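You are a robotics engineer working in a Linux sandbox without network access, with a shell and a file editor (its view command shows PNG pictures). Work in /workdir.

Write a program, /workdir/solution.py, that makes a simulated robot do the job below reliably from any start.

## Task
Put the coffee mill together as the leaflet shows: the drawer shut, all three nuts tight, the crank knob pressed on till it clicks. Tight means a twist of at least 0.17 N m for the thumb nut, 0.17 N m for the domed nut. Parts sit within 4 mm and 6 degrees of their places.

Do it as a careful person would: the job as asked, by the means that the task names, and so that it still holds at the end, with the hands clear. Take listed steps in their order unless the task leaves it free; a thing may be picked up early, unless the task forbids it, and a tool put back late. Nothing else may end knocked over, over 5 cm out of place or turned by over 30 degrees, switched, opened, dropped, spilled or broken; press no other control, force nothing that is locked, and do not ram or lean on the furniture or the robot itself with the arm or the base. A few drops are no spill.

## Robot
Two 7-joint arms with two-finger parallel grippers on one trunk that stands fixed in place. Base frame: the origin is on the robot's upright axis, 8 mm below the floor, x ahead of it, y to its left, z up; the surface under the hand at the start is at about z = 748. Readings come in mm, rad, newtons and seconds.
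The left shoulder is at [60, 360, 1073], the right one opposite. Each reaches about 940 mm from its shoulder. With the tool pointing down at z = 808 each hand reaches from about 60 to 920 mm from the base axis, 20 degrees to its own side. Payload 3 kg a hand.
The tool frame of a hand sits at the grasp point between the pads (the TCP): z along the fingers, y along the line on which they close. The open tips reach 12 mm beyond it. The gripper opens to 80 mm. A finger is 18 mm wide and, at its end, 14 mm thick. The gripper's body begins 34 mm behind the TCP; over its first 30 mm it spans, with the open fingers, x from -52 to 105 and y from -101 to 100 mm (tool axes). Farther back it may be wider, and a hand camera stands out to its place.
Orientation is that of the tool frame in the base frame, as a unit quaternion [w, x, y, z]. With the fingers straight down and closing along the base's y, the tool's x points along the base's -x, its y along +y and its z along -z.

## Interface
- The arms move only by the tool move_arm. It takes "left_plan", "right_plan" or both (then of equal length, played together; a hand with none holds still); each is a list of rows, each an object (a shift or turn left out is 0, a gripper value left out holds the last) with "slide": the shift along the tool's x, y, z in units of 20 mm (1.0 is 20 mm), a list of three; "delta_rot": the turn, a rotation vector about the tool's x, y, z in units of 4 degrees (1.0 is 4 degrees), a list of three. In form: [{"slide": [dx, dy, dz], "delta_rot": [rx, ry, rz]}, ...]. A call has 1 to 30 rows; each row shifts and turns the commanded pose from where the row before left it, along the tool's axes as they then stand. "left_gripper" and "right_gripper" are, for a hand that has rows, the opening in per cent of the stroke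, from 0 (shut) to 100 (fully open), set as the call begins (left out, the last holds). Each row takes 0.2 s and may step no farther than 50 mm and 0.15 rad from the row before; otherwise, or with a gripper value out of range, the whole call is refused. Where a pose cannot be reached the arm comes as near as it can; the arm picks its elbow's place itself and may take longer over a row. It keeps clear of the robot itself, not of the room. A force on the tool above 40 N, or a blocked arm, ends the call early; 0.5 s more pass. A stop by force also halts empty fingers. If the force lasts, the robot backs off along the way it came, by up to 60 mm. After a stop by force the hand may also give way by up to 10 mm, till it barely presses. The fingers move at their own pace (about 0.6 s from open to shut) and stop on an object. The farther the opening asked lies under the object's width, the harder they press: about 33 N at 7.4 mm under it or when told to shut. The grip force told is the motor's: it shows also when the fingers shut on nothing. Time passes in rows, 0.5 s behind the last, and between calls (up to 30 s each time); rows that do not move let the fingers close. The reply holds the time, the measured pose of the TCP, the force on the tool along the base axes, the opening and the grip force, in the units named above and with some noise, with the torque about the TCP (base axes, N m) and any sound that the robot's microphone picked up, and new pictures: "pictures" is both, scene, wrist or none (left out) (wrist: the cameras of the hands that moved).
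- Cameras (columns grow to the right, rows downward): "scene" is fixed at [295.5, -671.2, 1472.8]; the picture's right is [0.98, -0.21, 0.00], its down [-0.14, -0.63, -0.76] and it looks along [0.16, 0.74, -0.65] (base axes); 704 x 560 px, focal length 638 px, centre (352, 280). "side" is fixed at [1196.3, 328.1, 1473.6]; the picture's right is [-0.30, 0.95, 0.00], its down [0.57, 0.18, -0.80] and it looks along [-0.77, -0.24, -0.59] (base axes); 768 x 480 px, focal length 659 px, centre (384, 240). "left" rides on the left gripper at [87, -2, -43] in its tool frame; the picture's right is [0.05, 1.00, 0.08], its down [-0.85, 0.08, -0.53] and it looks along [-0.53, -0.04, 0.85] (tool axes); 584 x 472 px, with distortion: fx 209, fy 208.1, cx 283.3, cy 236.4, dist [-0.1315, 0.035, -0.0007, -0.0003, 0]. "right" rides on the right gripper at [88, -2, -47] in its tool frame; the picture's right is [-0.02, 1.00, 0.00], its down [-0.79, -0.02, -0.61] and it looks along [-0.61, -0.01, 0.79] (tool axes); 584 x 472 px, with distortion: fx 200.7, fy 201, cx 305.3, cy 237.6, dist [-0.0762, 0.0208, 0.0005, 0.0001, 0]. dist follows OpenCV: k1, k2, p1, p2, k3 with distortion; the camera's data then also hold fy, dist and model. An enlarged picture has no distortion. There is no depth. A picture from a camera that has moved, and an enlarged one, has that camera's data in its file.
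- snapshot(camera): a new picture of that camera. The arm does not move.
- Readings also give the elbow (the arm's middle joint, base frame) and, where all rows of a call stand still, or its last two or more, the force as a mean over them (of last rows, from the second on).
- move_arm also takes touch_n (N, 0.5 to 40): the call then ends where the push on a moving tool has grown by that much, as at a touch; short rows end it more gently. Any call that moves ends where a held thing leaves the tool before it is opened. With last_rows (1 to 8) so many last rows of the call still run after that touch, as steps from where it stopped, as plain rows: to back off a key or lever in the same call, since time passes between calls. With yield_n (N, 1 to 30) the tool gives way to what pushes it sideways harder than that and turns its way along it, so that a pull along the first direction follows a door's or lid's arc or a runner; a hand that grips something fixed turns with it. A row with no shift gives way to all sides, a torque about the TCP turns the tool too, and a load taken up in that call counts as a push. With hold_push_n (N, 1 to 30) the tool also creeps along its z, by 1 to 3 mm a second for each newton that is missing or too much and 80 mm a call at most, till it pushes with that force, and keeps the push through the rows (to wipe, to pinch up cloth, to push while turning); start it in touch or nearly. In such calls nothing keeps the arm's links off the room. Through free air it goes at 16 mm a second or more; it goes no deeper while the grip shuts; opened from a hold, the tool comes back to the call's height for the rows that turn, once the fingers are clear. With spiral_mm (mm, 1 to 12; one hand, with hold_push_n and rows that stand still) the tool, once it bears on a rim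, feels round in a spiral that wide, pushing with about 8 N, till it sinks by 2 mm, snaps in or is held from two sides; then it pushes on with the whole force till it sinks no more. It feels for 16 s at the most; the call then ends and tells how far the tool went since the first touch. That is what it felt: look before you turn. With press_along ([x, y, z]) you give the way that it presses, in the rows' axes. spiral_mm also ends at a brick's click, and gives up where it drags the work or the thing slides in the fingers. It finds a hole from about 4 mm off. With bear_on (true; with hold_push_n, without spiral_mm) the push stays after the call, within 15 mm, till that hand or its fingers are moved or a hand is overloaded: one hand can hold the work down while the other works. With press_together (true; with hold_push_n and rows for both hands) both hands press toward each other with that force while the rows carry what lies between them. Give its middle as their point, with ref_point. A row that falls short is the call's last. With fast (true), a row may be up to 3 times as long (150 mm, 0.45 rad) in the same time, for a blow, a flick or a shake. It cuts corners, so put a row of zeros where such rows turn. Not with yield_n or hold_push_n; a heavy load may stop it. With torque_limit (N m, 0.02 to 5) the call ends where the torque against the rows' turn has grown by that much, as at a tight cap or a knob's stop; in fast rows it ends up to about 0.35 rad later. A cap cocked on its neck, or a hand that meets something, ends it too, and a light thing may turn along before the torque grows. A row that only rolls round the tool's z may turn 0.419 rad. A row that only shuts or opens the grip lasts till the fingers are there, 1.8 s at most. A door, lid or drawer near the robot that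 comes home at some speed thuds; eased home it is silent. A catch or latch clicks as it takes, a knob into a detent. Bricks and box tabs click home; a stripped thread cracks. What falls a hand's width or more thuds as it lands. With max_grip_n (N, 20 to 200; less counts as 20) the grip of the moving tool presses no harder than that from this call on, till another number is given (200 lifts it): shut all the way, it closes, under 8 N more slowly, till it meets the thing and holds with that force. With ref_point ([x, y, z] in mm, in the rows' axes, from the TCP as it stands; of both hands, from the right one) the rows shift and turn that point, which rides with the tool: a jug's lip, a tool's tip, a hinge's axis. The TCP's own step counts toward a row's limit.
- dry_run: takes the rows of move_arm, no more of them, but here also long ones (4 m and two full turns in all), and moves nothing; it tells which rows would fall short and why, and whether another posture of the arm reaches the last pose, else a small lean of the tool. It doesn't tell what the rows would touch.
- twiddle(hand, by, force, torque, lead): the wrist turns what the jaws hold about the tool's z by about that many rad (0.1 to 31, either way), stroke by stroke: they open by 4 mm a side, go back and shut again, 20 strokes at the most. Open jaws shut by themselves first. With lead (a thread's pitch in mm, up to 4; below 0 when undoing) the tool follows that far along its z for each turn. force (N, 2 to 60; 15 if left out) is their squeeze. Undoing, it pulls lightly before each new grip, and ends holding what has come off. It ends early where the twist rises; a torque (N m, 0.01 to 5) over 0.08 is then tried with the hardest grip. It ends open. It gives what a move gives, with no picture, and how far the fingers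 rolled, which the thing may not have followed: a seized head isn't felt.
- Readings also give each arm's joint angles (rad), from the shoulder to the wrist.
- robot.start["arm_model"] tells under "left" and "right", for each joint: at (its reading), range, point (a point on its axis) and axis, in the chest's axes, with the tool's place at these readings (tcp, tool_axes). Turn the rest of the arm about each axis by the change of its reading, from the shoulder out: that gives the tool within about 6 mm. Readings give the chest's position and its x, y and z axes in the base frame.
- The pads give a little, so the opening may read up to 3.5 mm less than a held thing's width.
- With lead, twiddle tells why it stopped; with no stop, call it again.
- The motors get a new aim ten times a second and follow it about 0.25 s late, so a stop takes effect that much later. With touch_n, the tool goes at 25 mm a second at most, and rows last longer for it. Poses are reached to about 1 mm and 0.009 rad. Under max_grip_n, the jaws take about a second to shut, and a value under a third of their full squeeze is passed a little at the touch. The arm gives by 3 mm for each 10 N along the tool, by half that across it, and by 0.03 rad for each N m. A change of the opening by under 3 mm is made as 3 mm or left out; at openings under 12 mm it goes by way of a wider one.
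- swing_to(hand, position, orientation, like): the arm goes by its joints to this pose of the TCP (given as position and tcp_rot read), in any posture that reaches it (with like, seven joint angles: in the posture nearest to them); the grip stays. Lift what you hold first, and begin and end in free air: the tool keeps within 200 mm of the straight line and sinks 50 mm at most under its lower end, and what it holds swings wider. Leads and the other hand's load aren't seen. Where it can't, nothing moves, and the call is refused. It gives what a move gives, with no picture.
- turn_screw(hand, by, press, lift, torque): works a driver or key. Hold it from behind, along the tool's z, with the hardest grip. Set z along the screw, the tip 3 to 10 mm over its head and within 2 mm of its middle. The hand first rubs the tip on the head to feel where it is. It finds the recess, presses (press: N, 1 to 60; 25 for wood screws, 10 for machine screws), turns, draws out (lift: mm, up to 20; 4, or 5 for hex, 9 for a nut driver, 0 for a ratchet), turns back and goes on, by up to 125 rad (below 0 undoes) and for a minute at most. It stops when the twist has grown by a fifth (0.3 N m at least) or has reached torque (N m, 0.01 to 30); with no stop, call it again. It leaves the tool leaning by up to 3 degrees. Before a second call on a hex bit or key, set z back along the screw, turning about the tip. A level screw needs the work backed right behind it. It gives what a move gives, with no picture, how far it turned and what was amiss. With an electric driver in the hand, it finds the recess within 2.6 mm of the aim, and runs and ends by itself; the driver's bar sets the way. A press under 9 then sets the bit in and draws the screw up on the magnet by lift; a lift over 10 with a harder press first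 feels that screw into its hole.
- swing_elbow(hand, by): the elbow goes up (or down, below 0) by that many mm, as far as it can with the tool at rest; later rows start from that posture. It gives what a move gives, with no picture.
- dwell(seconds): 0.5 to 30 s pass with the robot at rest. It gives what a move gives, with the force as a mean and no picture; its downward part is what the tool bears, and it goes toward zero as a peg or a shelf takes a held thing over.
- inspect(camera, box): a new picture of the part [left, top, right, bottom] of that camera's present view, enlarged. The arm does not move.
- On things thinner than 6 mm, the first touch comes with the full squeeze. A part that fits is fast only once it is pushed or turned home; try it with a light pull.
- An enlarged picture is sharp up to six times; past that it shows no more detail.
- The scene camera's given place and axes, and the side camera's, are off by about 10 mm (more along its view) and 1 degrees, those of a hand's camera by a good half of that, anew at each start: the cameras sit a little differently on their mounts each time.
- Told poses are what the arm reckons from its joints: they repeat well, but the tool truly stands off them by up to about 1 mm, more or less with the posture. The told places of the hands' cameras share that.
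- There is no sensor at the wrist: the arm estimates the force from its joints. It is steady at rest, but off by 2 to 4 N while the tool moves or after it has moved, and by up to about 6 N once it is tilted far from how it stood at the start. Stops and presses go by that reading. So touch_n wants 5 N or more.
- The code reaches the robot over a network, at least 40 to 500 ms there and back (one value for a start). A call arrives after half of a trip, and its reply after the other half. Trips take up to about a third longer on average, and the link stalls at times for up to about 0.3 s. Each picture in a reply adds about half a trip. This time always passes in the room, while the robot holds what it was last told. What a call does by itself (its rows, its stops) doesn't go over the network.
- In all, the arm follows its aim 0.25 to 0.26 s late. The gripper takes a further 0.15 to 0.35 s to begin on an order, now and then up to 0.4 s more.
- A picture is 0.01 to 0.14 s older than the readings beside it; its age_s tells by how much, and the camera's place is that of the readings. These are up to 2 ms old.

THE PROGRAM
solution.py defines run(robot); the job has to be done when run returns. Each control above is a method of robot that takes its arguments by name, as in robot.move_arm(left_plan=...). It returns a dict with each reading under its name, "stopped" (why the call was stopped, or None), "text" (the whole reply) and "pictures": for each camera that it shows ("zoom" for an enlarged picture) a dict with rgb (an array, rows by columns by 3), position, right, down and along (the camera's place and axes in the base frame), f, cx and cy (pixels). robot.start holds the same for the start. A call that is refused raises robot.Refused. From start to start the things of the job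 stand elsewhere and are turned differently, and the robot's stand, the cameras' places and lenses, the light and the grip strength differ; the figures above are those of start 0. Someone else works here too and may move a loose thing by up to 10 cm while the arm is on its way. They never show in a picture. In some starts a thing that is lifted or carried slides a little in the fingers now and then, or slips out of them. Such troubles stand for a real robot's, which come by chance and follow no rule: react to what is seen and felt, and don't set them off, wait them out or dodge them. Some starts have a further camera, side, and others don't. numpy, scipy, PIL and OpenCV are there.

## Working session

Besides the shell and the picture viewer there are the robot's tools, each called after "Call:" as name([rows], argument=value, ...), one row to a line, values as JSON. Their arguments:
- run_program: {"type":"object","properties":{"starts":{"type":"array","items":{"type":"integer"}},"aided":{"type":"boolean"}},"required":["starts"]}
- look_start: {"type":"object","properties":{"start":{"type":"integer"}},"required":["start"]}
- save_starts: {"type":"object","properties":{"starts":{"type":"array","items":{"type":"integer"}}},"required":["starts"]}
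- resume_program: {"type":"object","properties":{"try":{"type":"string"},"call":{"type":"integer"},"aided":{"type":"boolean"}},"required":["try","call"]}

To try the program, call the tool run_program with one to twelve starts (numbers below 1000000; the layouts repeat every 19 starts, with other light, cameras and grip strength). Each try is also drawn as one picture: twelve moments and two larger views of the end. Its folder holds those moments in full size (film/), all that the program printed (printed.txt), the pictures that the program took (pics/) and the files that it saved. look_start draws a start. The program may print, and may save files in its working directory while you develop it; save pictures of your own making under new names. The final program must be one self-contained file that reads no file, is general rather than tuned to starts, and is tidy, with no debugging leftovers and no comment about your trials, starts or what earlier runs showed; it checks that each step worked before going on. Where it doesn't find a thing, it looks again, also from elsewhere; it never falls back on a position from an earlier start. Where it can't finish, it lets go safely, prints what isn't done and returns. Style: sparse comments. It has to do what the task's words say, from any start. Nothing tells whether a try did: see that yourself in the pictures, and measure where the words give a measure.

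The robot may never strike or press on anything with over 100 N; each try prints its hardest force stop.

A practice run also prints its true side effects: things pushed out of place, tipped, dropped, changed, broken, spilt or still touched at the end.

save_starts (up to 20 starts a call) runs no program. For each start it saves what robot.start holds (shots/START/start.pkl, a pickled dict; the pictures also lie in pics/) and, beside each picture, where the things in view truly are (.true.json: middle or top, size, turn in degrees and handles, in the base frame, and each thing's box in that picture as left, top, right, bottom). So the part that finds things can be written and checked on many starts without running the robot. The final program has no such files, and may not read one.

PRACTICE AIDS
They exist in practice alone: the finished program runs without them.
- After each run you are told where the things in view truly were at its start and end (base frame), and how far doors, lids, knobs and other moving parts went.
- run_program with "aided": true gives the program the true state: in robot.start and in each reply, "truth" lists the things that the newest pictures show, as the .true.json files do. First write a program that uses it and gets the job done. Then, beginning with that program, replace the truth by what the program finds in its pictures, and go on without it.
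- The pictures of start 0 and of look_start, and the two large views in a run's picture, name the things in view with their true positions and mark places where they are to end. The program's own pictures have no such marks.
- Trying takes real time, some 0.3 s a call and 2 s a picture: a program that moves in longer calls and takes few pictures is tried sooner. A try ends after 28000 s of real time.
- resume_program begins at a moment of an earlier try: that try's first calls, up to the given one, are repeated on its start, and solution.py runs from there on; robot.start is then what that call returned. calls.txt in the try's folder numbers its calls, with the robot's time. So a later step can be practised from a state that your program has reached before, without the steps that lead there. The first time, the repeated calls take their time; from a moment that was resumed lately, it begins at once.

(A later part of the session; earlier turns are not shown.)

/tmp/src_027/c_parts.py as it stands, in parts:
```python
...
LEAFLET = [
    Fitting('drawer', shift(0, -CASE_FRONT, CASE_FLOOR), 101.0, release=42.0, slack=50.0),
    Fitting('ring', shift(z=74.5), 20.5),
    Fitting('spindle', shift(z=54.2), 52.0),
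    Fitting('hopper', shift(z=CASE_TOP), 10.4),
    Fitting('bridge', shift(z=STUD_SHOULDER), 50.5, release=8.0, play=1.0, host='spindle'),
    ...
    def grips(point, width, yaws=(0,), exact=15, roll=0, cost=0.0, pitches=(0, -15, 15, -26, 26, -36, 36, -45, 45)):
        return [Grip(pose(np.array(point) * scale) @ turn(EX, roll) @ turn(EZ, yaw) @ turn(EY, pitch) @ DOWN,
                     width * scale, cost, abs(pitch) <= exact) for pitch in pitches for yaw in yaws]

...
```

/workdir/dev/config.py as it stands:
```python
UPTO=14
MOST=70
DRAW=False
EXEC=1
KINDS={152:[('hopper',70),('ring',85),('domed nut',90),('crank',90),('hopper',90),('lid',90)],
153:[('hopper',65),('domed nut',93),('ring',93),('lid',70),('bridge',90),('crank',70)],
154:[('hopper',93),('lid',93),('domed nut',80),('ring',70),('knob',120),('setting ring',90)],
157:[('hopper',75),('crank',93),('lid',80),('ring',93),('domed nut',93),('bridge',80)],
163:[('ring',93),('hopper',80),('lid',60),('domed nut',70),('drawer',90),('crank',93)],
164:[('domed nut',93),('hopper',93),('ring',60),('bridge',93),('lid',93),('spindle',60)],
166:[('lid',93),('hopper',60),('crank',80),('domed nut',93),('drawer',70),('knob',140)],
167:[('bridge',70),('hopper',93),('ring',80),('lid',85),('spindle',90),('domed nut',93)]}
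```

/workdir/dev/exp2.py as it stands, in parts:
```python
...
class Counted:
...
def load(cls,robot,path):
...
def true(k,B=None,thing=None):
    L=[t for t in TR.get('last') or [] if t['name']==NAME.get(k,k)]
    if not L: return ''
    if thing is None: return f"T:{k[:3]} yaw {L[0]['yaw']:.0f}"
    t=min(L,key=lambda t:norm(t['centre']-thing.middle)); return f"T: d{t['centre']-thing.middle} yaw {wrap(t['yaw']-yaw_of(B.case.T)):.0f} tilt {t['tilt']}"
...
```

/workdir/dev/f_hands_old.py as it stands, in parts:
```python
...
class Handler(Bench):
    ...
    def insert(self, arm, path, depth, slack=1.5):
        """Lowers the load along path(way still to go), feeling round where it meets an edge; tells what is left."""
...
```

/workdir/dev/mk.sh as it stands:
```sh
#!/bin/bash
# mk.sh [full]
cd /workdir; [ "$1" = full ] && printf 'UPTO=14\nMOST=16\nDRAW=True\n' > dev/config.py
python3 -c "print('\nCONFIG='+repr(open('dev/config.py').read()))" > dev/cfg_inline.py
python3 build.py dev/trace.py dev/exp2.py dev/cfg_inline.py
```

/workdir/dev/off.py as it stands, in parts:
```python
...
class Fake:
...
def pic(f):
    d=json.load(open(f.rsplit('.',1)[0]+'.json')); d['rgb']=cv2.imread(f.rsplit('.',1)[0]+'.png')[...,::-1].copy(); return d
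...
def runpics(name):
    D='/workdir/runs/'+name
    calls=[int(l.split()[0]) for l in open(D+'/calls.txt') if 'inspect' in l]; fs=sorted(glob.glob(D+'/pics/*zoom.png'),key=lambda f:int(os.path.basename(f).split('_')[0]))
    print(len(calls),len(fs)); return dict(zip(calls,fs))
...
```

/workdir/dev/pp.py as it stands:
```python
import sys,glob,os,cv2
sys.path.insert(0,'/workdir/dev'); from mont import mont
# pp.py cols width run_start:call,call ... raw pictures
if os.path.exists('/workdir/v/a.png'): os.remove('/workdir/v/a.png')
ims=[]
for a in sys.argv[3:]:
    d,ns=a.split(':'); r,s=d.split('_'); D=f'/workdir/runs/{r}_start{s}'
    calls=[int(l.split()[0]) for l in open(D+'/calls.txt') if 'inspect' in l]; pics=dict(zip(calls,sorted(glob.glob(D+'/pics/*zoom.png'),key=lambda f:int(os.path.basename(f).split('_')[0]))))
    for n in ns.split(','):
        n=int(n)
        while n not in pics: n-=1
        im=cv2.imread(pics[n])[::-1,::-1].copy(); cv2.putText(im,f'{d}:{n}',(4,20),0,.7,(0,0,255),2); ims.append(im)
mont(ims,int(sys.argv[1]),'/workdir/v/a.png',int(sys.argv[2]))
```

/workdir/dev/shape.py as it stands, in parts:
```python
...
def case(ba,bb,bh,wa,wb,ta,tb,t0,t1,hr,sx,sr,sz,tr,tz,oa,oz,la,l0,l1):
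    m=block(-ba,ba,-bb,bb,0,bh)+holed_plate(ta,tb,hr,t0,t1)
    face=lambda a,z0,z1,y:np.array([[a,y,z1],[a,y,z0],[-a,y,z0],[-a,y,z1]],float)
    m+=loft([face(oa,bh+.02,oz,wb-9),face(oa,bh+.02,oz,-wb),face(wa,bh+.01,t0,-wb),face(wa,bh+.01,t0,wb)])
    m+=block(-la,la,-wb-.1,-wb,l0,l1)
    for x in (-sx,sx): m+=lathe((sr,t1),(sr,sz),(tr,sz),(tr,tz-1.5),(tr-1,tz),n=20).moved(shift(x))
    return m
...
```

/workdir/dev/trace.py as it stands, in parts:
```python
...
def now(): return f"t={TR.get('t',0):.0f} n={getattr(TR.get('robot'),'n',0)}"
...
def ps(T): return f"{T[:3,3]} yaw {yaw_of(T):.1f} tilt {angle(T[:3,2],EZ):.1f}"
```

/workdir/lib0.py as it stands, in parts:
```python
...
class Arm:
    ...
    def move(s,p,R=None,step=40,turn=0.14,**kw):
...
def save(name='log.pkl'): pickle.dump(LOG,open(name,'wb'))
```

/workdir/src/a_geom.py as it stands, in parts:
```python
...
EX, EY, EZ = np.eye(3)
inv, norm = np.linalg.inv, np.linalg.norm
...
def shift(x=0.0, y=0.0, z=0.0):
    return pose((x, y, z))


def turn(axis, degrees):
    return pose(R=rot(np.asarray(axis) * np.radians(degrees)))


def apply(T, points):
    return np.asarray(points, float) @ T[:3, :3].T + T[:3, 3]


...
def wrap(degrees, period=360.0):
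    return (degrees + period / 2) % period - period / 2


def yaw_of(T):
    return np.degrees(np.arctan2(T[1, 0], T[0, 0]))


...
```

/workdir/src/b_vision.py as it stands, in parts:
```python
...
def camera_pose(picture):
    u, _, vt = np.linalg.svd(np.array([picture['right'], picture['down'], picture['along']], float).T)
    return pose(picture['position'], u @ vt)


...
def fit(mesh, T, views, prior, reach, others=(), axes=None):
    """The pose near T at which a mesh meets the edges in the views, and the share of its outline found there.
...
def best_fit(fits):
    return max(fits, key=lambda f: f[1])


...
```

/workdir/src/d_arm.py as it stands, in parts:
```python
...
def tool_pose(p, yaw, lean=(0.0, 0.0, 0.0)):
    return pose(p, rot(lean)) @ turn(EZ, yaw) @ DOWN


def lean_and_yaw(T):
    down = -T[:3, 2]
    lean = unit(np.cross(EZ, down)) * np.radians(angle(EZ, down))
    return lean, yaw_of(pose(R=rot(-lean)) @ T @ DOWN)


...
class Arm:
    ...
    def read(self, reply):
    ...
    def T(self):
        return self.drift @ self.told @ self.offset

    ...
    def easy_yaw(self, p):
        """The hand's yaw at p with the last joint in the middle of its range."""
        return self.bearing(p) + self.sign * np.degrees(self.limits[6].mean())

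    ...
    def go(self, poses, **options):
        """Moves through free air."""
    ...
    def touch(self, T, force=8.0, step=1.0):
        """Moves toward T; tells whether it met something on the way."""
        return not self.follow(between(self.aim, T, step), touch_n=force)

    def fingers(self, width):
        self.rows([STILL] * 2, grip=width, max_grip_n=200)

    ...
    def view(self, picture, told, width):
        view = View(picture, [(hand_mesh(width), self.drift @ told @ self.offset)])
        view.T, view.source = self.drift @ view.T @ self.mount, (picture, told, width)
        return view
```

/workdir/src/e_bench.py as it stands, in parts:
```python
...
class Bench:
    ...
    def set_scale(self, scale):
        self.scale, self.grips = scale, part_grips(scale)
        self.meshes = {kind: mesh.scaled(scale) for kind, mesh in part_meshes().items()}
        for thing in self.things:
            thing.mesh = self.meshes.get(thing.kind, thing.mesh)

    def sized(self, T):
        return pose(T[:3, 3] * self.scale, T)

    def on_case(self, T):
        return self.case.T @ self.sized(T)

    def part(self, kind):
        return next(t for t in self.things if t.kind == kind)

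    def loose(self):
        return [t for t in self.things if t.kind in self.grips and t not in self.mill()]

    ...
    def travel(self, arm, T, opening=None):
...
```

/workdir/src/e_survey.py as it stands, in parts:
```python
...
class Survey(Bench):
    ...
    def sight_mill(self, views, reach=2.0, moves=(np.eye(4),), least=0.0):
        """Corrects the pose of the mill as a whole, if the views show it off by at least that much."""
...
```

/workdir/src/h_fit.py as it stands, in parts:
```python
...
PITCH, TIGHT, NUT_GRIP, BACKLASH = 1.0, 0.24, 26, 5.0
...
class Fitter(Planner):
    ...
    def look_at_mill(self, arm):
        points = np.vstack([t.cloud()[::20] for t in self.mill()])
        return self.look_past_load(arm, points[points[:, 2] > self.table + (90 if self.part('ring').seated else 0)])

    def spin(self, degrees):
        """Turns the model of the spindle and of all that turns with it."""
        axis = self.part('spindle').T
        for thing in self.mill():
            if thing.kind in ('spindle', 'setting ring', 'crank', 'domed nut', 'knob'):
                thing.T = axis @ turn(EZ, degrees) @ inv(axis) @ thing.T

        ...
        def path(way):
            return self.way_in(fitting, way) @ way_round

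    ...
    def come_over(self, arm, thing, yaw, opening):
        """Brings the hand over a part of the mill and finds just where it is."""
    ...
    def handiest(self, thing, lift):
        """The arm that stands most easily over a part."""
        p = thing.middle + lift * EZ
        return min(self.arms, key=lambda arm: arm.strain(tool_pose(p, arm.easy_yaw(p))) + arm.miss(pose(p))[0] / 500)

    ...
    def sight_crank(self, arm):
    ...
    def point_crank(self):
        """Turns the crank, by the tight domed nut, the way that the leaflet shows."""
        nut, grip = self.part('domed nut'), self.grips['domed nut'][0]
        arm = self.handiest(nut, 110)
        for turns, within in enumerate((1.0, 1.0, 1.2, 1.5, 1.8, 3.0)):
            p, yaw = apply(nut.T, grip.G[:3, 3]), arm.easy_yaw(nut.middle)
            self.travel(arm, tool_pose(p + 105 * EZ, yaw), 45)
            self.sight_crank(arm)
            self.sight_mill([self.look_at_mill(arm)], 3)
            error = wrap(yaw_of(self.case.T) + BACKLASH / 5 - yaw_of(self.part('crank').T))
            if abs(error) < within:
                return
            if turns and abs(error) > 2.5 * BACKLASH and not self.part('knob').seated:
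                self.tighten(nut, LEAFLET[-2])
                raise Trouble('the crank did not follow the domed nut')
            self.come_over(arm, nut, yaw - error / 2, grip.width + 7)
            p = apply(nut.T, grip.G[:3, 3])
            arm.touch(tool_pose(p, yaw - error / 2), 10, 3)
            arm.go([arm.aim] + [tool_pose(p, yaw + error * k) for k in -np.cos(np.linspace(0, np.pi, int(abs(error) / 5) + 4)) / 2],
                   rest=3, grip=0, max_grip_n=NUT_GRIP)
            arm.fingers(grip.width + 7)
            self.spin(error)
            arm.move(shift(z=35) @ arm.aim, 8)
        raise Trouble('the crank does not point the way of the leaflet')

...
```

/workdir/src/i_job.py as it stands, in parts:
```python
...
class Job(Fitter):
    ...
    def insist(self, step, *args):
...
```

View /workdir/v/a.png

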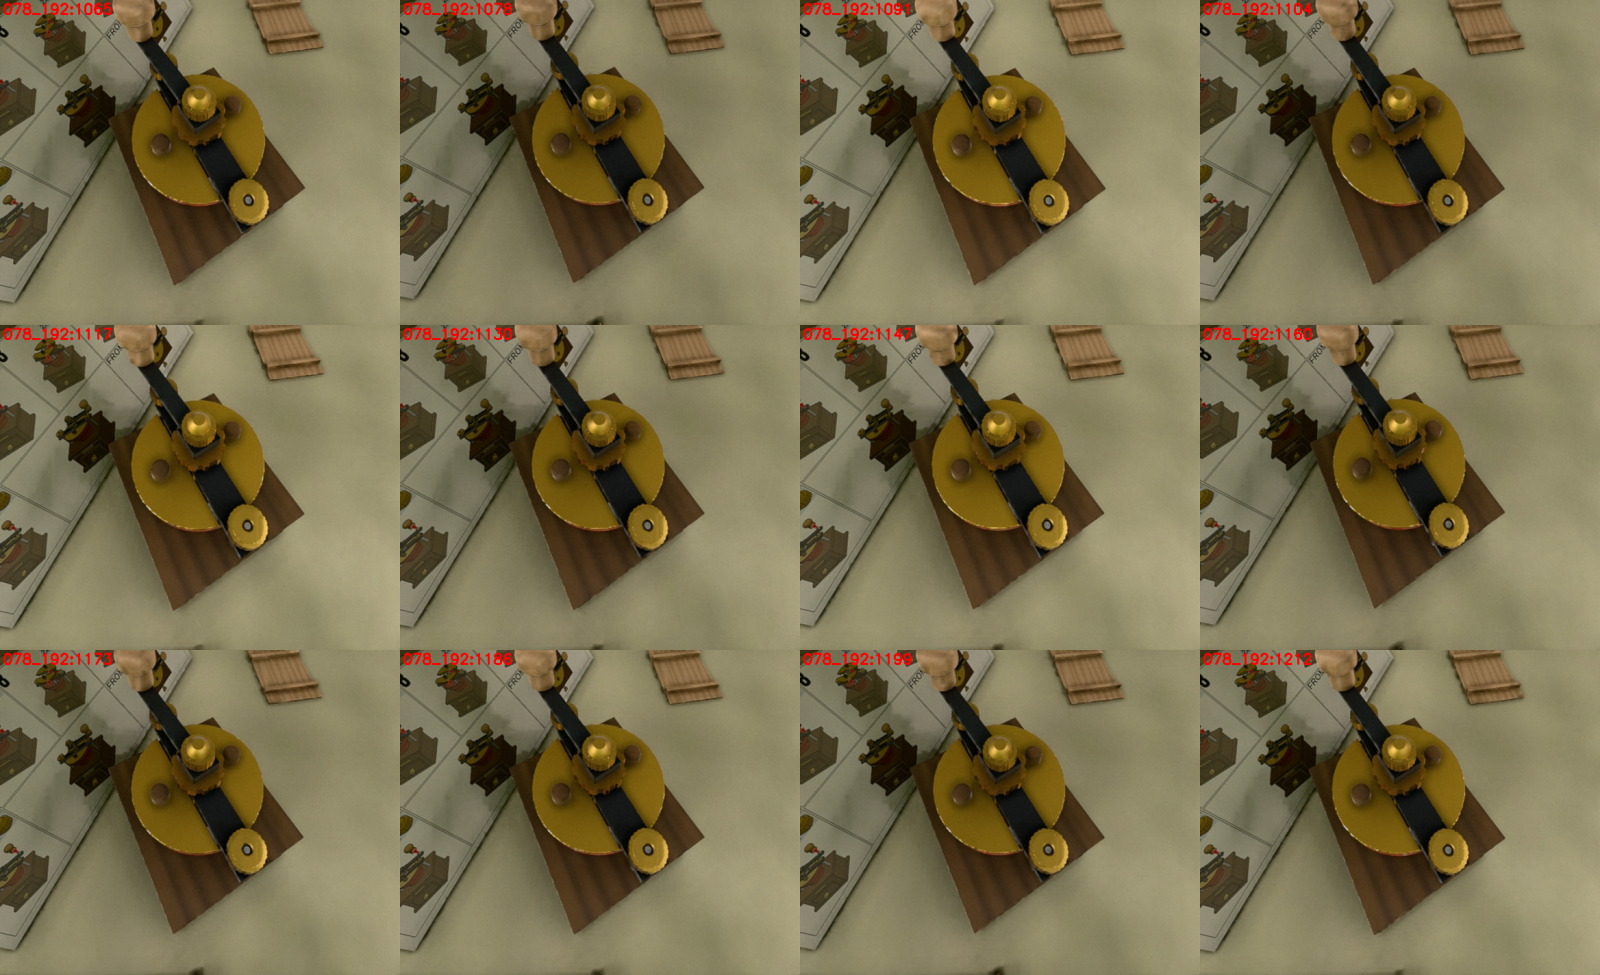

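```bash
cd /workdir && cat > /tmp/c192.py <<'EOF'
exec(open('/workdir/dev/off.py').read())
B=Job(Fake(192)); B.set_scale(1.034)
P=runpics('078_start192')
print([ (n) for n in P if n>930])
a=B.arms[0]
for f in LEAFLET: pass
crank=next(f for f in LEAFLET if f.kind=='crank'); bridge=next(f for f in LEAFLET if f.kind=='bridge')
table=817-B.meshes['case'].V[:,2].max()/2; print(table)
C=shift(588,304,table)@turn(EZ,-28)
for n in [n for n in P if n>930]:
    p=pic(P[n]); T=camera_pose(p)@inv(a.bracket)
    d=T[:3,3]-[588,304,933]
    if norm(d[:2])>8 or not 95<d[2]<115: continue
    v=a.view(p,T,45)
    r=[]
    for f in (crank,bridge):
        T0=C@B.sized(f.seat)
        Tq=best_fit(fit(B.meshes[f.kind],T0@turn(EZ,y),[v],[1.5,1.5,.5,0,0,5],4,[(B.meshes['domed nut'],C@B.sized(LEAFLET[-2].seat))]) for y in ((-8,-4,0,4,8) if f is crank else (0,)))
        r.append((round(yaw_of(Tq[0])+28,1),round(float(Tq[1]),2)))
    print(n,'hand yaw',round(lean_and_yaw(T)[1],1),r)
EOF
python3 /tmp/c192.py; grep -n "domed nut" src/c_parts.py; grep -n "def fit(" -A25 src/b_vision.py
```

```text
330 330
[931, 932, 934, 935, 937, 944, 945, 947, 948, 950, 957, 958, 960, 961, 963, 970, 971, 973, 974, 976, 983, 984, 986, 987, 989, 996, 997, 1001, 1003, 1009, 1012, 1019, 1021, 1027, 1032, 1033, 1034, 1036, 1037, 1044, 1046, 1047, 1051, 1052, 1054, 1060, 1062, 1063, 1065, 1066, 1068, 1069, 1071, 1078, 1079, 1081, 1082, 1084, 1091, 1092, 1094, 1095, 1097, 1104, 1105, 1107, 1108, 1110, 1117, 1118, 1120, 1121, 1123, 1130, 1131, 1133, 1134, 1136, 1147, 1148, 1150, 1151, 1153, 1160, 1161, 1163, 1164, 1166, 1173, 1174, 1176, 1177, 1179, 1186, 1187, 1189, 1190, 1192, 1199, 1200, 1202, 1203, 1205, 1212, 1213]
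733.246
931 hand yaw -51.3 [(np.float64(2.0), 0.28), (np.float64(0.4), 0.41)]
932 hand yaw -51.3 [(np.float64(1.9), 0.23), (np.float64(0.4), 0.42)]
934 hand yaw -84.0 [(np.float64(5.8), 0.21), (np.float64(0.4), 0.45)]
935 hand yaw -83.9 [(np.float64(-0.9), 0.21), (np.float64(-1.4), 0.26)]
944 hand yaw -51.2 [(np.float64(4.0), 0.45), (np.float64(0.2), 0.42)]
945 hand yaw -51.2 [(np.float64(4.0), 0.47), (np.float64(0.3), 0.41)]
947 hand yaw -49.9 [(np.float64(3.6), 0.51), (np.float64(0.3), 0.4)]
948 hand yaw -49.9 [(np.float64(3.7), 0.53), (np.float64(0.4), 0.37)]
957 hand yaw -51.1 [(np.float64(5.4), 0.47), (np.float64(0.4), 0.43)]
958 hand yaw -51.1 [(np.float64(5.4), 0.49), (np.float64(0.5), 0.41)]
960 hand yaw -49.6 [(np.float64(5.3), 0.51), (np.float64(0.4), 0.42)]
961 hand yaw -49.6 [(np.float64(5.2), 0.53), (np.float64(0.4), 0.39)]
970 hand yaw -51.1 [(np.float64(4.4), 0.47), (np.float64(0.4), 0.44)]
971 hand yaw -51.1 [(np.float64(4.3), 0.48), (np.float64(0.4), 0.42)]
973 hand yaw -50.1 [(np.float64(4.5), 0.47), (np.float64(0.3), 0.4)]
974 hand yaw -50.1 [(np.float64(4.0), 0.52), (np.float64(0.4), 0.38)]
983 hand yaw -51.0 [(np.float64(5.0), 0.46), (np.float64(0.4), 0.42)]
984 hand yaw -51.0 [(np.float64(4.8), 0.47), (np.float64(0.5), 0.4)]
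986 hand yaw -50.0 [(np.float64(4.8), 0.5), (np.float64(0.4), 0.4)]
987 hand yaw -50.0 [(np.float64(4.5), 0.54), (np.float64(0.5), 0.4)]
996 hand yaw -51.0 [(np.float64(4.9), 0.49), (np.float64(0.4), 0.43)]
997 hand yaw -51.0 [(np.float64(4.7), 0.46), (np.float64(0.5), 0.42)]
1065 hand yaw -51.3 [(np.float64(5.7), 0.45), (np.float64(0.3), 0.41)]
1066 hand yaw -51.3 [(np.float64(5.7), 0.43), (np.float64(0.5), 0.42)]
1068 hand yaw -49.3 [(np.float64(5.7), 0.43), (np.float64(0.4), 0.42)]
1069 hand yaw -49.3 [(np.float64(5.2), 0.49), (np.float64(0.4), 0.38)]
1078 hand yaw -51.1 [(np.float64(5.0), 0.44), (np.float64(0.3), 0.44)]
1079 hand yaw -51.1 [(np.float64(4.7), 0.43), (np.float64(0.4), 0.41)]
1081 hand yaw -49.7 [(np.float64(4.8), 0.43), (np.float64(0.4), 0.42)]
1082 hand yaw -49.7 [(np.float64(4.3), 0.49), (np.float64(0.5), 0.39)]
1091 hand yaw -51.1 [(np.float64(5.2), 0.46), (np.float64(0.4), 0.43)]
1092 hand yaw -51.1 [(np.float64(5.0), 0.43), (np.float64(0.4), 0.43)]
1094 hand yaw -49.6 [(np.float64(5.4), 0.43), (np.float64(0.3), 0.41)]
1095 hand yaw -49.6 [(np.float64(4.6), 0.49), (np.float64(0.4), 0.38)]
1104 hand yaw -50.9 [(np.float64(4.6), 0.44), (np.float64(0.3), 0.43)]
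1105 hand yaw -50.9 [(np.float64(4.6), 0.43), (np.float64(0.4), 0.43)]
1107 hand yaw -49.9 [(np.float64(4.7), 0.41), (np.float64(0.3), 0.42)]
1108 hand yaw -49.9 [(np.float64(4.1), 0.49), (np.float64(0.4), 0.38)]
1117 hand yaw -51.3 [(np.float64(4.8), 0.44), (np.float64(0.4), 0.43)]
1118 hand yaw -51.3 [(np.float64(4.8), 0.45), (np.float64(0.4), 0.42)]
1120 hand yaw -49.8 [(np.float64(4.8), 0.43), (np.float64(0.4), 0.41)]
1121 hand yaw -49.8 [(np.float64(4.4), 0.5), (np.float64(0.4), 0.38)]
1130 hand yaw -51.2 [(np.float64(4.9), 0.45), (np.float64(0.3), 0.43)]
1131 hand yaw -51.2 [(np.float64(5.1), 0.45), (np.float64(0.3), 0.42)]
1133 hand yaw -49.7 [(np.float64(5.1), 0.42), (np.float64(0.3), 0.41)]
1134 hand yaw -49.7 [(np.float64(4.4), 0.48), (np.float64(0.4), 0.39)]
1147 hand yaw -51.2 [(np.float64(5.0), 0.43), (np.float64(0.3), 0.44)]
1148 hand yaw -51.2 [(np.float64(4.7), 0.42), (np.float64(0.3), 0.43)]
1150 hand yaw -49.7 [(np.float64(4.8), 0.44), (np.float64(0.3), 0.42)]
1151 hand yaw -49.7 [(np.float64(4.1), 0.49), (np.float64(0.4), 0.38)]
1160 hand yaw -51.2 [(np.float64(4.8), 0.44), (np.float64(0.3), 0.43)]
1161 hand yaw -51.2 [(np.float64(4.8), 0.43), (np.float64(0.3), 0.43)]
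1163 hand yaw -49.7 [(np.float64(4.7), 0.42), (np.float64(0.3), 0.43)]
1164 hand yaw -49.7 [(np.float64(4.3), 0.49), (np.float64(0.4), 0.38)]
1173 hand yaw -51.2 [(np.float64(4.7), 0.44), (np.float64(0.4), 0.42)]
1174 hand yaw -51.2 [(np.float64(4.7), 0.43), (np.float64(0.3), 0.42)]
1176 hand yaw -49.7 [(np.float64(5.1), 0.43), (np.float64(0.3), 0.41)]
1177 hand yaw -49.7 [(np.float64(6.7), 0.4), (np.float64(0.4), 0.39)]
1186 hand yaw -51.3 [(np.float64(5.1), 0.41), (np.float64(0.2), 0.44)]
1187 hand yaw -51.3 [(np.float64(5.1), 0.43), (np.float64(0.4), 0.43)]
1189 hand yaw -49.6 [(np.float64(5.4), 0.43), (np.float64(0.3), 0.41)]
1190 hand yaw -49.6 [(np.float64(4.6), 0.48), (np.float64(0.4), 0.39)]
1199 hand yaw -51.2 [(np.float64(4.7), 0.46), (np.float64(0.4), 0.42)]
1200 hand yaw -51.2 [(np.float64(4.8), 0.44), (np.float64(0.4), 0.42)]
1202 hand yaw -49.7 [(np.float64(4.6), 0.42), (np.float64(0.3), 0.42)]
1203 hand yaw -49.7 [(np.float64(4.3), 0.48), (np.float64(0.4), 0.38)]
1212 hand yaw -51.2 [(np.float64(4.9), 0.45), (np.float64(0.3), 0.43)]
1213 hand yaw -51.2 [(np.float64(4.7), 0.44), (np.float64(0.3), 0.42)]
64:        'domed nut': lathe((7.47, 0), (7.47, 3.15), (10.9, 3.15), (10.9, 12.25), (7.5, 12.65), (7.5, 15.15),
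96:    'domed nut': [turn(EY, 90), turn(EY, 139)],
104:         'setting ring': BRASS, 'domed nut': BRASS, 'hopper': ((0.6, -0.3, 2.8), (2.2, 1.6, 4.5))}
107:          'thumb nut': [(0, 0, 6.0, 23.0, 0)], 'sleeve': [(0, 0, 6.3, 16.6, 0)], 'domed nut': [(0, 0, 7.7, 21.4, 0)],
114:LOOK_ALIKE = {'thumb nut': 'domed nut', 'domed nut': 'thumb nut'}
133:    Fitting('domed nut', shift(z=182.8), 11.2, slack=8.8, spread=2.0, host='spindle'),
174:        'domed nut': grips((0, 0, 15.5), 21),
194:def fit(mesh, T, views, prior, reach, others=(), axes=None):
195-    """The pose near T at which a mesh meets the edges in the views, and the share of its outline found there.
196-
197-    prior: how far it may be off, as shifts (mm) and turns (degrees) along the given axes.
198-    reach: how far from its outline edges are sought at first (mm).
199-    """
200-    axes = np.eye(3) if axes is None else axes[:3, :3]
201-    x, prior = np.zeros(6), np.maximum(np.asarray(prior, float), 1e-3)
202-    reach = max(reach * np.mean([v.per_mm(apply(T, mesh.V.mean(0))) for v in views]), 4.0)
203-
204-    def posed(x):
205-        return nudge(T, np.r_[axes @ x[:3], axes @ x[3:]])
206-
207-    def place(x):
208-        return [m.across(m.view.project(apply(posed(x), m.points))) for m in matches]
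209-
210-    for r in np.geomspace(reach, 3.0, 2 + int(np.log2(reach / 3.0) * 1.3)):
211-        matches = [Match(mesh, posed(x), v, [*others, *v.blockers], r) for v in views]
212-        x = settle(matches, place, x, prior, [r / 2, r / 3.2])
213-    found = np.concatenate([m.pull(a, 1.2)[1] for m, a in zip(matches, place(x))])
214-    quality = found.sum() / (len(found) + 10)
215-    trace_fit(mesh, T, posed(x), views, others, quality)  #DEV
216-    return posed(x), quality
217-
218-
219-def best_fit(fits):
```

```bash
cd /workdir && for d in runs/07[0-6]_start* runs/06[0-9]_start*; do f=$d/log.txt; [ -f $f ] || f=$d/printed.txt; n=$(grep -c "^  crank " $f); if [ "$n" -gt 0 ]; then echo -n "$d: "; grep "^  crank " $f | sed 's/.*\] yaw \([-0-9.]*\) tilt.*/\1/' | tr '\n' ' '; echo; fi; done | tail -50
```

```text
runs/074_start150: 75.6 1.1 0.0 
runs/074_start151: -142.6 -31.3 -8.8 -0.3 
runs/074_start152: -164.8 -3.4 1.1 1.1 
runs/074_start153: -136.2 0.3 0.9 
runs/074_start154: -77.2 0.7 0.8 
runs/074_start156: -15.9 0.5 -0.1 0.9 
runs/074_start179: -53.9 -1.5 1.2 0.3 
runs/075_start151: -148.8 0.8 1.1 
runs/075_start155: -32.9 1.3 1.3 
runs/075_start160: -54.2 -2.0 0.5 0.9 
runs/075_start161: -88.8 1.0 1.7 
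runs/075_start162: -5.2 0.8 1.0 
runs/075_start163: -31.5 0.6 1.2 
runs/075_start164: -144.5 0.6 0.9 
runs/075_start165: 81.4 1.5 1.3 
runs/076_start155: -55.6 0.8 1.1 
runs/076_start159: -14.8 1.1 0.6 
runs/076_start160: -54.4 1.2 0.7 
runs/076_start161: -98.3 0.6 0.9 
runs/061_start138: -122.0 1.1 0.6 
runs/061_start139: -122.9 -2.9 1.4 0.1 
runs/061_start140: -13.3 1.2 1.5 
runs/061_start141: -54.3 1.7 1.6 
runs/061_start142: -99.9 -0.0 1.2 0.9 
runs/061_start144: -21.6 0.8 0.9 
runs/061_start145: -144.3 0.9 1.6 
runs/061_start146: -37.8 1.4 1.1 
runs/061_start147: -15.2 0.6 0.6 
runs/061_start149: 38.1 0.9 1.2 
runs/066_start150: 72.7 1.1 1.4 
runs/066_start151: -148.3 0.7 0.5 
runs/066_start152: -162.8 -3.2 2.0 2.0 1.2 
runs/066_start153: -139.4 0.3 0.5 
runs/066_start154: -66.0 1.0 1.2 
runs/066_start155: -40.4 1.2 1.0 
runs/066_start156: -15.8 0.7 1.2 
runs/066_start157: -119.5 2.2 1.3 1.3 
runs/066_start158: -121.6 0.7 0.6 
runs/066_start159: -13.5 0.9 1.2 
runs/066_start160: -53.8 -4.4 1.5 1.8 
runs/066_start161: -100.1 0.0 0.2 
runs/068_start167: -145.3 1.7 3.2 1.5 
runs/068_start168: 38.8 2.4 0.6 1.3 
runs/068_start169: 75.2 0.7 0.8 
runs/068_start172: -135.1 0.9 2.2 1.2 
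```

```bash
cd /workdir && cat > /tmp/e.py <<'EOF'
import sys; sys.path.insert(0,'/workdir/dev'); from ed import *
sub('''            self.come_over(arm, nut, yaw - error / 2, grip.width + 7)
            p = apply(nut.T, grip.G[:3, 3])
            arm.touch(tool_pose(p, yaw - error / 2), 10, 3)
            arm.go([arm.aim] + [tool_pose(p, yaw + error * k) for k in -np.cos(np.linspace(0, np.pi, int(abs(error) / 5) + 4)) / 2],
                   rest=3, grip=0, max_grip_n=NUT_GRIP)
''','''            first = yaws[-1] if turns else yaw - error / 2  # the pads may square the nut as they shut
            yaws = first + error * np.sin(np.linspace(0, np.pi / 2, int(abs(error) / 5) + 4)) ** 2
            self.come_over(arm, nut, first, grip.width + 7)
            p = apply(nut.T, grip.G[:3, 3])
            arm.touch(tool_pose(p, first), 10, 3)
            arm.go([arm.aim] + [tool_pose(p, a) for a in yaws], rest=3, grip=0, max_grip_n=NUT_GRIP)
''',1)
sub('''        arm = self.handiest(nut, 110)
''','''        arm, yaws = self.handiest(nut, 110), ()
''',1)
EOF
python3 /tmp/e.py; cat dev/replay.py; grep -n "def " src/e_survey.py; sed -n '/def calibrate/,/def [a-z_]*(self/p' src/e_survey.py | head -70; sed -n '/def survey/,$p' src/e_survey.py | head -60
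```

```text
# replay.py RUN_startS : rebuilds the survey's state from a final-build run's pictures
exec(open('/workdir/dev/off.py').read())
name=sys.argv[1]; P=runpics(name); it=iter(P.items()); r=Counted(Fake(int(name.split('start')[1])))
def rows(self,rows,grip=None,**o):
    self.told=inv(self.drift)@self.aim@inv(self.offset); self.stopped=None; self.text=''
    if grip is not None: self.width=grip
def look(self,points):
    n,f=next(it); r.n=n; p=pic(f); T=camera_pose(p)@inv(self.bracket)
    if norm((T-self.told)[:3,3])>15: print('DIVERGED',n,T[:3,3],self.told[:3,3])
    self.told=T; return self.view(p,self.told,self.width)
Arm.rows=rows; Arm.look=look; Arm.raise_elbow=lambda s:None; Arm.tangled=lambda s:False
B=Job(r); B.survey(); os.chdir('/workdir/runs/'+name); save(B,'survey')
15:def around(point, reach):
19:def showing(maps, point):
23:def covered(maps, things):
28:    def scan(self, arm):
35:    def edge_map(self, arm, tiles):
40:    def fit_case(self, T, edges, reach):
46:    def spot_case(self, maps):
56:    def sight_case(self, arm, view):
61:    def sight_pads(self, arm, view):
66:    def calibrate(self, sightings):
72:        def state(x):
76:        def place(x):
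96:    def measure_up(self):
116:    def vantage(self, points, places, but=None):
134:    def find_front(self):
150:    def resting(self, thing, tilt, height=0.0):
155:    def lies(self, thing):
163:    def candidates(self, thing, maps, area, lies):
177:    def judge(self, thing, T, views, prior, reach):
199:    def recognise(self, thing, views, leeway=0.0):
222:    def look_at(self, thing, poses):
227:    def look_closer(self, thing, starts):
240:    def single_out(self, thing, found):
242:        def apart(A, B):
264:    def find_leaflet(self, maps):
278:    def find_parts(self, maps):
290:    def sweep(self, x, height):
299:    def find_anywhere(self, thing):
306:    def check_others(self, thing, maps):
316:    def find_in(self, thing, scans, area):
332:    def find_again(self, thing):
350:    def find_on_mill(self, thing):
360:    def sight_mill(self, views, reach=2.0, moves=(np.eye(4),), least=0.0):
374:    def survey(self):
    def calibrate(self, sightings):
        """Finds the mill's scale, the case's pose and what each arm's told poses are off by, so that all sightings agree."""
        matches = [Match(s.mesh, s.T, s.view, s.view.blockers, 3.0) for s in sightings]
        eyes = [camera_pose(s.view.source[0]) for s in sightings]
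        prior = np.r_[30, 30, 30, 5, 3, [4, 4, 9, 0.8, 0.8, 0.8, 0.5, 0.5, 0.6, 0.5, 0.5] * 2]

        def state(x):
            errors = {arm: (pose(d[6:9]), shift(*d[9:]), nudge(np.eye(4), d)) for arm, d in zip(self.arms, x[5:].reshape(2, -1))}
            return nudge(self.case.T, np.r_[x[:3], 0, 0, x[3]]), 1 + x[4] / 100, errors

        def place(x):
            case, scale, errors = state(x)
            out = []
            for s, match, eye in zip(sightings, matches, eyes):
                drift, offset, mount = errors[s.arm]
                points = apply(drift @ s.view.source[1] @ offset, match.points) if s.pads else apply(case, match.points * scale)
                out.append(match.across(s.view.project(points, drift @ eye @ mount)))
            return out

        x = settle(matches, place, np.zeros(len(prior)), prior, [200, 60, 15, 4, 2, 1.3, 1.0])
        quality = [match.pull(at, 1.2)[1].mean() for match, at in zip(matches, place(x))]
        print('calib', x[4], x[5:16], x[16:], np.array(quality))  #DEV
        if sorted(quality)[1] < GOOD_FIT:
            raise Trouble('the views of the case do not agree')
        self.case.T, scale, errors = state(x)
        self.table = self.case.T[2, 3]
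        self.set_scale(scale)
        for arm in self.arms:
            arm.drift, arm.offset, arm.mount = errors[arm]

    def measure_up(self):
    def survey(self):
        for arm in self.arms:
            arm.move(shift(z=max(self.table + 360 - arm.T[2, 3], 1)) @ arm.T, rest=0)
        self.things, scans = [], []
        for x in (395, 560):
            scans += self.sweep(x, 408)
            T = self.spot_case([self.edge_map(*scan) for scan in scans[-3:]])
            if T is not None:
                break
        else:
            raise Trouble('the case is nowhere to be seen')
        self.case = Thing('case', self.meshes['case'], T)
        self.things, self.middle = [self.case], T[1, 3] - 50
        scans += self.measure_up()
        self.find_parts([self.edge_map(*scan) for scan in scans])
        self.find_front()
        self.ground = cv2.convexHull(np.float32(self.cloud()[:, :2]))
```

```bash
cd /workdir && cat src/g_site.py | sed -n '95,203p'; grep -n "push drawer" runs/077_start163/log.txt | head -5; grep -n "push drawer" -A8 runs/077_start163/log.txt | sed -n 1,40p | cut -c1-230
```

```text
        self.set_down(hold._replace(T=site))
        self.case.T = start
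        self.shift_mill(site)
        self.find_again(self.case)
        if not self.case.near(site):
            raise Trouble('the case is not yet where it was to go')

    def move_in(self, site, slide=None):
        """Puts aside what is in the way or could not be reached later, and slides the case to its site."""
        self.goal = site
        for thing in sorted(self.loose(), key=lambda t: -t.middle[2]):
            bars = self.in_the_way(thing, thing.cloud(), 11).any()
            if bars and not self.closed or (bars or self.boxed_in(thing, site)) and self.picks(thing):
                self.put_aside(thing, self.get_at(thing))
        if slide:
            slide()
        self.goal, self.roomy = None, True

    def make_room(self):
        site = self.choose_site()
        self.move_in(site, None if site is self.case.T else partial(self.slide_case, site, self.case_hold(site)))

    def clear_round(self):
        self.move_in(self.case.T)

    def shunt(self):
        """Pushes the half-built mill to where it keeps the hands from none of the parts; tells whether there was a way."""
        around, fixed = self.cloud(*self.mill()), self.cloud(*self.mill(), *self.loose())
        for ahead in range(40, 221, 30):
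            for way in circle(1, 0, 4) @ self.case.T[:3, :3].T:
                site, course = pose(ahead * way) @ self.case.T, np.outer(range(10, ahead + 11, 20), way)
                if (cv2.pointPolygonTest(self.ground, site[:2, 3], True) < 50 or self.claimed(site, fixed, 15)[0].any()
                        or not any(self.teams(site, yaw_of(site))) or Rehearsal(self).steps_done(site) < len(LEAFLET)):
                    continue
                for arm, T in self.pokes(self.case, way, CASE_TOP * self.scale - 12, self.cloud(self.case)):
                    if self.passes(arm, [pose(d) @ T for d in course], around):
                        self.move_in(site, partial(self.push, self.case, arm, T, course))
                        return True
        return False

    def dislodge(self, thing):
        return self.shove(thing, 3) or thing.middle[2] < self.table + 60 and self.shunt() or self.shove(thing, 0)

    def get_at(self, thing):
        """Does what it takes for the fingers to get round the thing; gives the ways to take it."""
        self.unload(thing)
        for _ in range(4):
            if thing.tipped() and thing.kind in ('drawer', 'bridge', 'lid') and not self.picks(thing) and self.topple(thing):
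                continue
            picks = self.uncover(thing)
            if picks:
                return picks
            if not self.dislodge(thing):
                break
        raise Trouble(f'found no way to get at the {thing.kind}', thing)

    def next_part(self, fitting):
        loads = [arm.load for arm in self.arms]
        return max((t for t in self.loose() if t.kind == fitting.kind), key=lambda t: (t in loads, t.middle[2] > self.table + 90))

    def fetch(self, thing, fitting):
        """Takes the thing with a grip from which it can be fitted."""
        for _ in range(6):
            picks, places = self.get_at(thing), list(self.places(thing, fitting, self.case.T))
            way = pair(picks, places)
            if way:
                self.take(thing, way[0])
                return way[1]
            self.carry(thing, *self.detour(thing, picks, places))
        raise Trouble(f'found no way to take the {thing.kind}')


class Rehearsal(Planner):
    """Goes through the job on a copy of the model, with the robot at rest."""

    def __init__(self, planner):
        vars(self).update(vars(planner))
        self.things, self.arms = list(map(copy, self.things)), list(map(copy, self.arms))
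        self.case = self.part('case')
        for arm in self.arms:
            arm.load = None

    def take(self, thing, hold, lift=0.0):
        pass

    def carry(self, thing, pick, place):
        tipped, thing.T = thing.tipped(), place.T
        if tipped:
            self.topple(thing)

    def topple(self, thing):
        thing.T = shift(*thing.middle[:2]) @ self.lies(thing)[0][0]
        return True

    def dislodge(self, thing):
        return False

    def steps_done(self, site):
        try:
            self.move_in(site, partial(self.shift_mill, site))
            for fitting in LEAFLET[len(self.mill()) - 1:]:
                thing, self.closed = self.next_part(fitting), fitting.kind != 'drawer'
                self.fetch(thing, fitting)
                thing.T, thing.seated = self.on_case(fitting.seat), True
        except Trouble as trouble:  #DEV
            print('  rehearsal:', trouble)  #DEV
        except Trouble:
            pass
        return len(self.mill()) - 1
175:push drawer left [660.7  413.19 785.  ] yaw -54.7 tilt 90.0 tool [739.98 407.51 837.07] yaw -55.9 tilt 0.0 [-45.56 -30.81   9.41] t=668 n=404
178:push drawer left [658.31 415.57 788.59] yaw -79.9 tilt 89.3 tool [731.03 418.68 841.56] yaw -55.5 tilt 0.0 [-45.34 -31.14   9.86] t=689 n=416
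181:push drawer left [657.75 415.15 789.2 ] yaw -87.3 tilt 89.0 tool [732.18 415.66 842.34] yaw -55.4 tilt 0.0 [-45.25 -31.26   9.94] t=710 n=428
184:push drawer left [658.03 415.35 788.89] yaw -82.7 tilt 89.1 tool [730.97 418.1  841.94] yaw -55.4 tilt 0.0 [-45.29 -31.21   9.9 ] t=731 n=440
192:push drawer left [660.32 413.3  785.21] yaw -62.6 tilt 90.0 tool [739.61 407.59 837.28] yaw -56.0 tilt 0.0 [-45.57 -30.79   9.43] t=770 n=465
175:push drawer left [660.7  413.19 785.  ] yaw -54.7 tilt 90.0 tool [739.98 407.51 837.07] yaw -55.9 tilt 0.0 [-45.56 -30.81   9.41] t=668 n=404
176- find drawer [([659.0, 416.0], 0.51), ([696.0, 435.0], 0.45), ([742.0, 346.0], 0.42)]
177-  see drawer [658.31 415.57 788.59] yaw -79.9 tilt 89.3 0.62 0.0
178:push drawer left [658.31 415.57 788.59] yaw -79.9 tilt 89.3 tool [731.03 418.68 841.56] yaw -55.5 tilt 0.0 [-45.34 -31.14   9.86] t=689 n=416
179- find drawer [([660.0, 416.0], 0.49), ([697.0, 435.0], 0.44), ([663.0, 371.0], 0.42)]
180-  see drawer [657.75 415.15 789.2 ] yaw -87.3 tilt 89.0 0.61 0.0
181:push drawer left [657.75 415.15 789.2 ] yaw -87.3 tilt 89.0 tool [732.18 415.66 842.34] yaw -55.4 tilt 0.0 [-45.25 -31.26   9.94] t=710 n=428
182- find drawer [([660.0, 414.0], 0.48), ([744.0, 345.0], 0.45), ([703.0, 333.0], 0.45)]
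183-  see drawer [658.03 415.35 788.89] yaw -82.7 tilt 89.1 0.62 0.0
184:push drawer left [658.03 415.35 788.89] yaw -82.7 tilt 89.1 tool [730.97 418.1  841.94] yaw -55.4 tilt 0.0 [-45.29 -31.21   9.9 ] t=731 n=440
185- find drawer [([660.0, 414.0], 0.48), ([696.0, 436.0], 0.45), ([703.0, 333.0], 0.43)]
186-  see drawer [660.49 413.31 784.95] yaw -61.7 tilt 90.0 0.55 0.0
187-found no way to get at the drawer; trying again
188-!! TROUBLE t=752 n=452 fetch>get_at 
189-== saved 452 (14, None) t=752 n=452
190- find drawer [([744.0, 346.0], 0.53), ([660.0, 413.0], 0.53), ([694.0, 436.0], 0.51)]
191-  see drawer [660.32 413.3  785.21] yaw -62.6 tilt 90.0 0.51 0.0
192:push drawer left [660.32 413.3  785.21] yaw -62.6 tilt 90.0 tool [739.61 407.59 837.28] yaw -56.0 tilt 0.0 [-45.57 -30.79   9.43] t=770 n=465
193- find drawer [([660.0, 416.0], 0.48), ([697.0, 435.0], 0.44), ([663.0, 371.0], 0.43)]
194-  see drawer [658.2  415.44 788.62] yaw -81.7 tilt 89.2 0.62 0.0
195:push drawer left [658.2  415.44 788.62] yaw -81.7 tilt 89.2 tool [732.08 416.93 841.61] yaw -55.4 tilt 0.0 [-45.28 -31.21   9.87] t=791 n=477
196- find drawer [([659.0, 416.0], 0.49), ([696.0, 435.0], 0.45), ([663.0, 371.0], 0.41)]
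197-  see drawer [660.42 413.06 784.87] yaw -96.9 tilt 90.0 0.55 0.0
198:push drawer left [660.42 413.06 784.87] yaw -96.9 tilt 90.0 tool [739.71 407.33 836.95] yaw -56.0 tilt 0.0 [-45.58 -30.77   9.4 ] t=813 n=489
199- find drawer [([659.0, 416.0], 0.49), ([696.0, 435.0], 0.45), ([740.0, 350.0], 0.44)]
200-  see drawer [657.86 415.33 789.  ] yaw -81.8 tilt 89.2 0.61 0.0
201:push drawer left [657.86 415.33 789.  ] yaw -81.8 tilt 89.2 tool [730.23 418.93 842.04] yaw -55.4 tilt 0.0 [-45.28 -31.22   9.91] t=834 n=501
202- find drawer [([660.0, 415.0], 0.48), ([703.0, 333.0], 0.45), ([740.0, 352.0], 0.44)]
203-  see drawer [660.72 413.23 784.94] yaw -52.0 tilt 90.0 0.54 0.0
204-found no way to get at the drawer; trying again
205-!! TROUBLE t=856 n=513 fetch>get_at 
206-== saved 513 (14, None) t=856 n=513
207- find drawer [([744.0, 346.0], 0.53), ([658.0, 416.0], 0.52), ([694.0, 436.0], 0.51)]
208-  see drawer [660.26 413.17 785.16] yaw -44.6 tilt 90.0 0.51 0.0
209:push drawer left [660.26 413.17 785.16] yaw -44.6 tilt 90.0 tool [739.55 407.51 837.24] yaw -55.9 tilt 0.0 [-45.55 -30.82   9.43] t=874 n=526
210- find drawer [([660.0, 416.0], 0.49), ([697.0, 435.0], 0.44), ([740.0, 350.0], 0.43)]
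211-  see drawer [658.1  415.47 788.34] yaw -75.7 tilt 89.4 0.62 0.0
212:push drawer left [658.1  415.47 788.34] yaw -75.7 tilt 89.4 tool [731.16 418.24 841.17] yaw -55.6 tilt 0.0 [-45.38 -31.08   9.82] t=894 n=538
213- find drawer [([660.0, 414.0], 0.49), ([744.0, 345.0], 0.47), ([707.0, 326.0], 0.46)]
214-  see drawer [660.42 413.15 784.99] yaw -46.7 tilt 90.0 0.55 0.0
```

```bash
cd /workdir && python3 dev/replay.py 078_start192 2>&1 | tail -5 && cat > /tmp/mk192.py <<'EOF'
exec(open('/workdir/dev/off.py').read())
f=sorted(glob.glob('/workdir/runs/078_start192/state_*.pkl'))[-1]; print(f)
B,tag=load(Job,Counted(Fake(192)),f); print(B.scale,B.table,ps(B.case.T))
B.case.T=shift(588,304,B.table)@turn(EZ,-28)
for ft in LEAFLET:
    t=[t for t in B.loose() if t.kind==ft.kind][0]; t.T=B.on_case(ft.seat); t.seated=True
B.robot.n=1064; os.chdir('/workdir/runs/078_start192'); save(B,(0,None))
EOF
python3 /tmp/mk192.py
cp dev/steps.py dev/steps_throw.py
cat > dev/steps.py <<'EOF'
nut,grip=B.part('domed nut'),B.grips['domed nut'][0]; arm=B.handiest(nut,110)
def see():
    p,yaw=apply(nut.T,grip.G[:3,3]),arm.easy_yaw(nut.middle)
    B.travel(arm,tool_pose(p+105*EZ,yaw),45); B.sight_crank(arm); B.sight_mill([B.look_at_mill(arm)],3)
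    print('    NUT',true('domed nut'))
    return yaw,wrap(yaw_of(B.case.T)+1-yaw_of(B.part('crank').T))
def old_turn(yaw,error):
    B.come_over(arm,nut,yaw-error/2,grip.width+7); p=apply(nut.T,grip.G[:3,3])
    arm.touch(tool_pose(p,yaw-error/2),10,3)
    arm.go([arm.aim]+[tool_pose(p,yaw+error*k) for k in -np.cos(np.linspace(0,np.pi,int(abs(error)/5)+4))/2],rest=3,grip=0,max_grip_n=NUT_GRIP)
    print('    hand yaw',round(lean_and_yaw(arm.T)[1],1),'asked',round(yaw-error/2,1),round(yaw+error/2,1),arm.width)
    arm.fingers(grip.width+7); B.spin(error); arm.move(shift(z=35)@arm.aim,8)
print('OLD')
for k in range(3): old_turn(*see())
print('NEW'); B.insist(B.point_crank)
for off in (4,-5,9,-11,25,-3):
    print('OFF BY',off); old_turn(see()[0]+3*off,off); B.insist(B.point_crank)
print('DONE',now())
EOF
printf "UPTO=14\nMOST=30\nDRAW=False\nEXEC=1\nRES='078_start192/state_1064'\n" > dev/config.py; dev/mk.sh; python3 dev/pp.py 3 520 077_163:404,416,428; ls runs/077_start163/film | head -20
```

```text
 find thumb nut [([324.0, -2.0], 0.63), ([363.0, 183.0], 0.57), ([322.0, 90.0], 0.36)]
 find domed nut [([363.0, 184.0], 0.58), ([324.0, 90.0], 0.4), ([443.0, 202.0], 0.35)]
  see domed nut [362.38 184.   733.06] yaw -0.8 tilt 0.0 0.66 -0.35
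front 0.95 [  36.97 -206.22  297.77]
== saved 83 survey t=0 n=83
/workdir/runs/078_start192/state_83.pkl
1.0386961086448503 733.1014669632692 [586.34 279.26 733.1 ] yaw 16.7 tilt 0.0
== saved 1064 (0, None) t=0 n=1064
2788 lines
00_0s.png
01_37s.png
02_111s.png
03_186s.png
04_300s.png
05_416s.png
06_643s.png
07_894s.png
08_1116s.png
09_1305s.png
10_1617s.png
11_1848s.png
```

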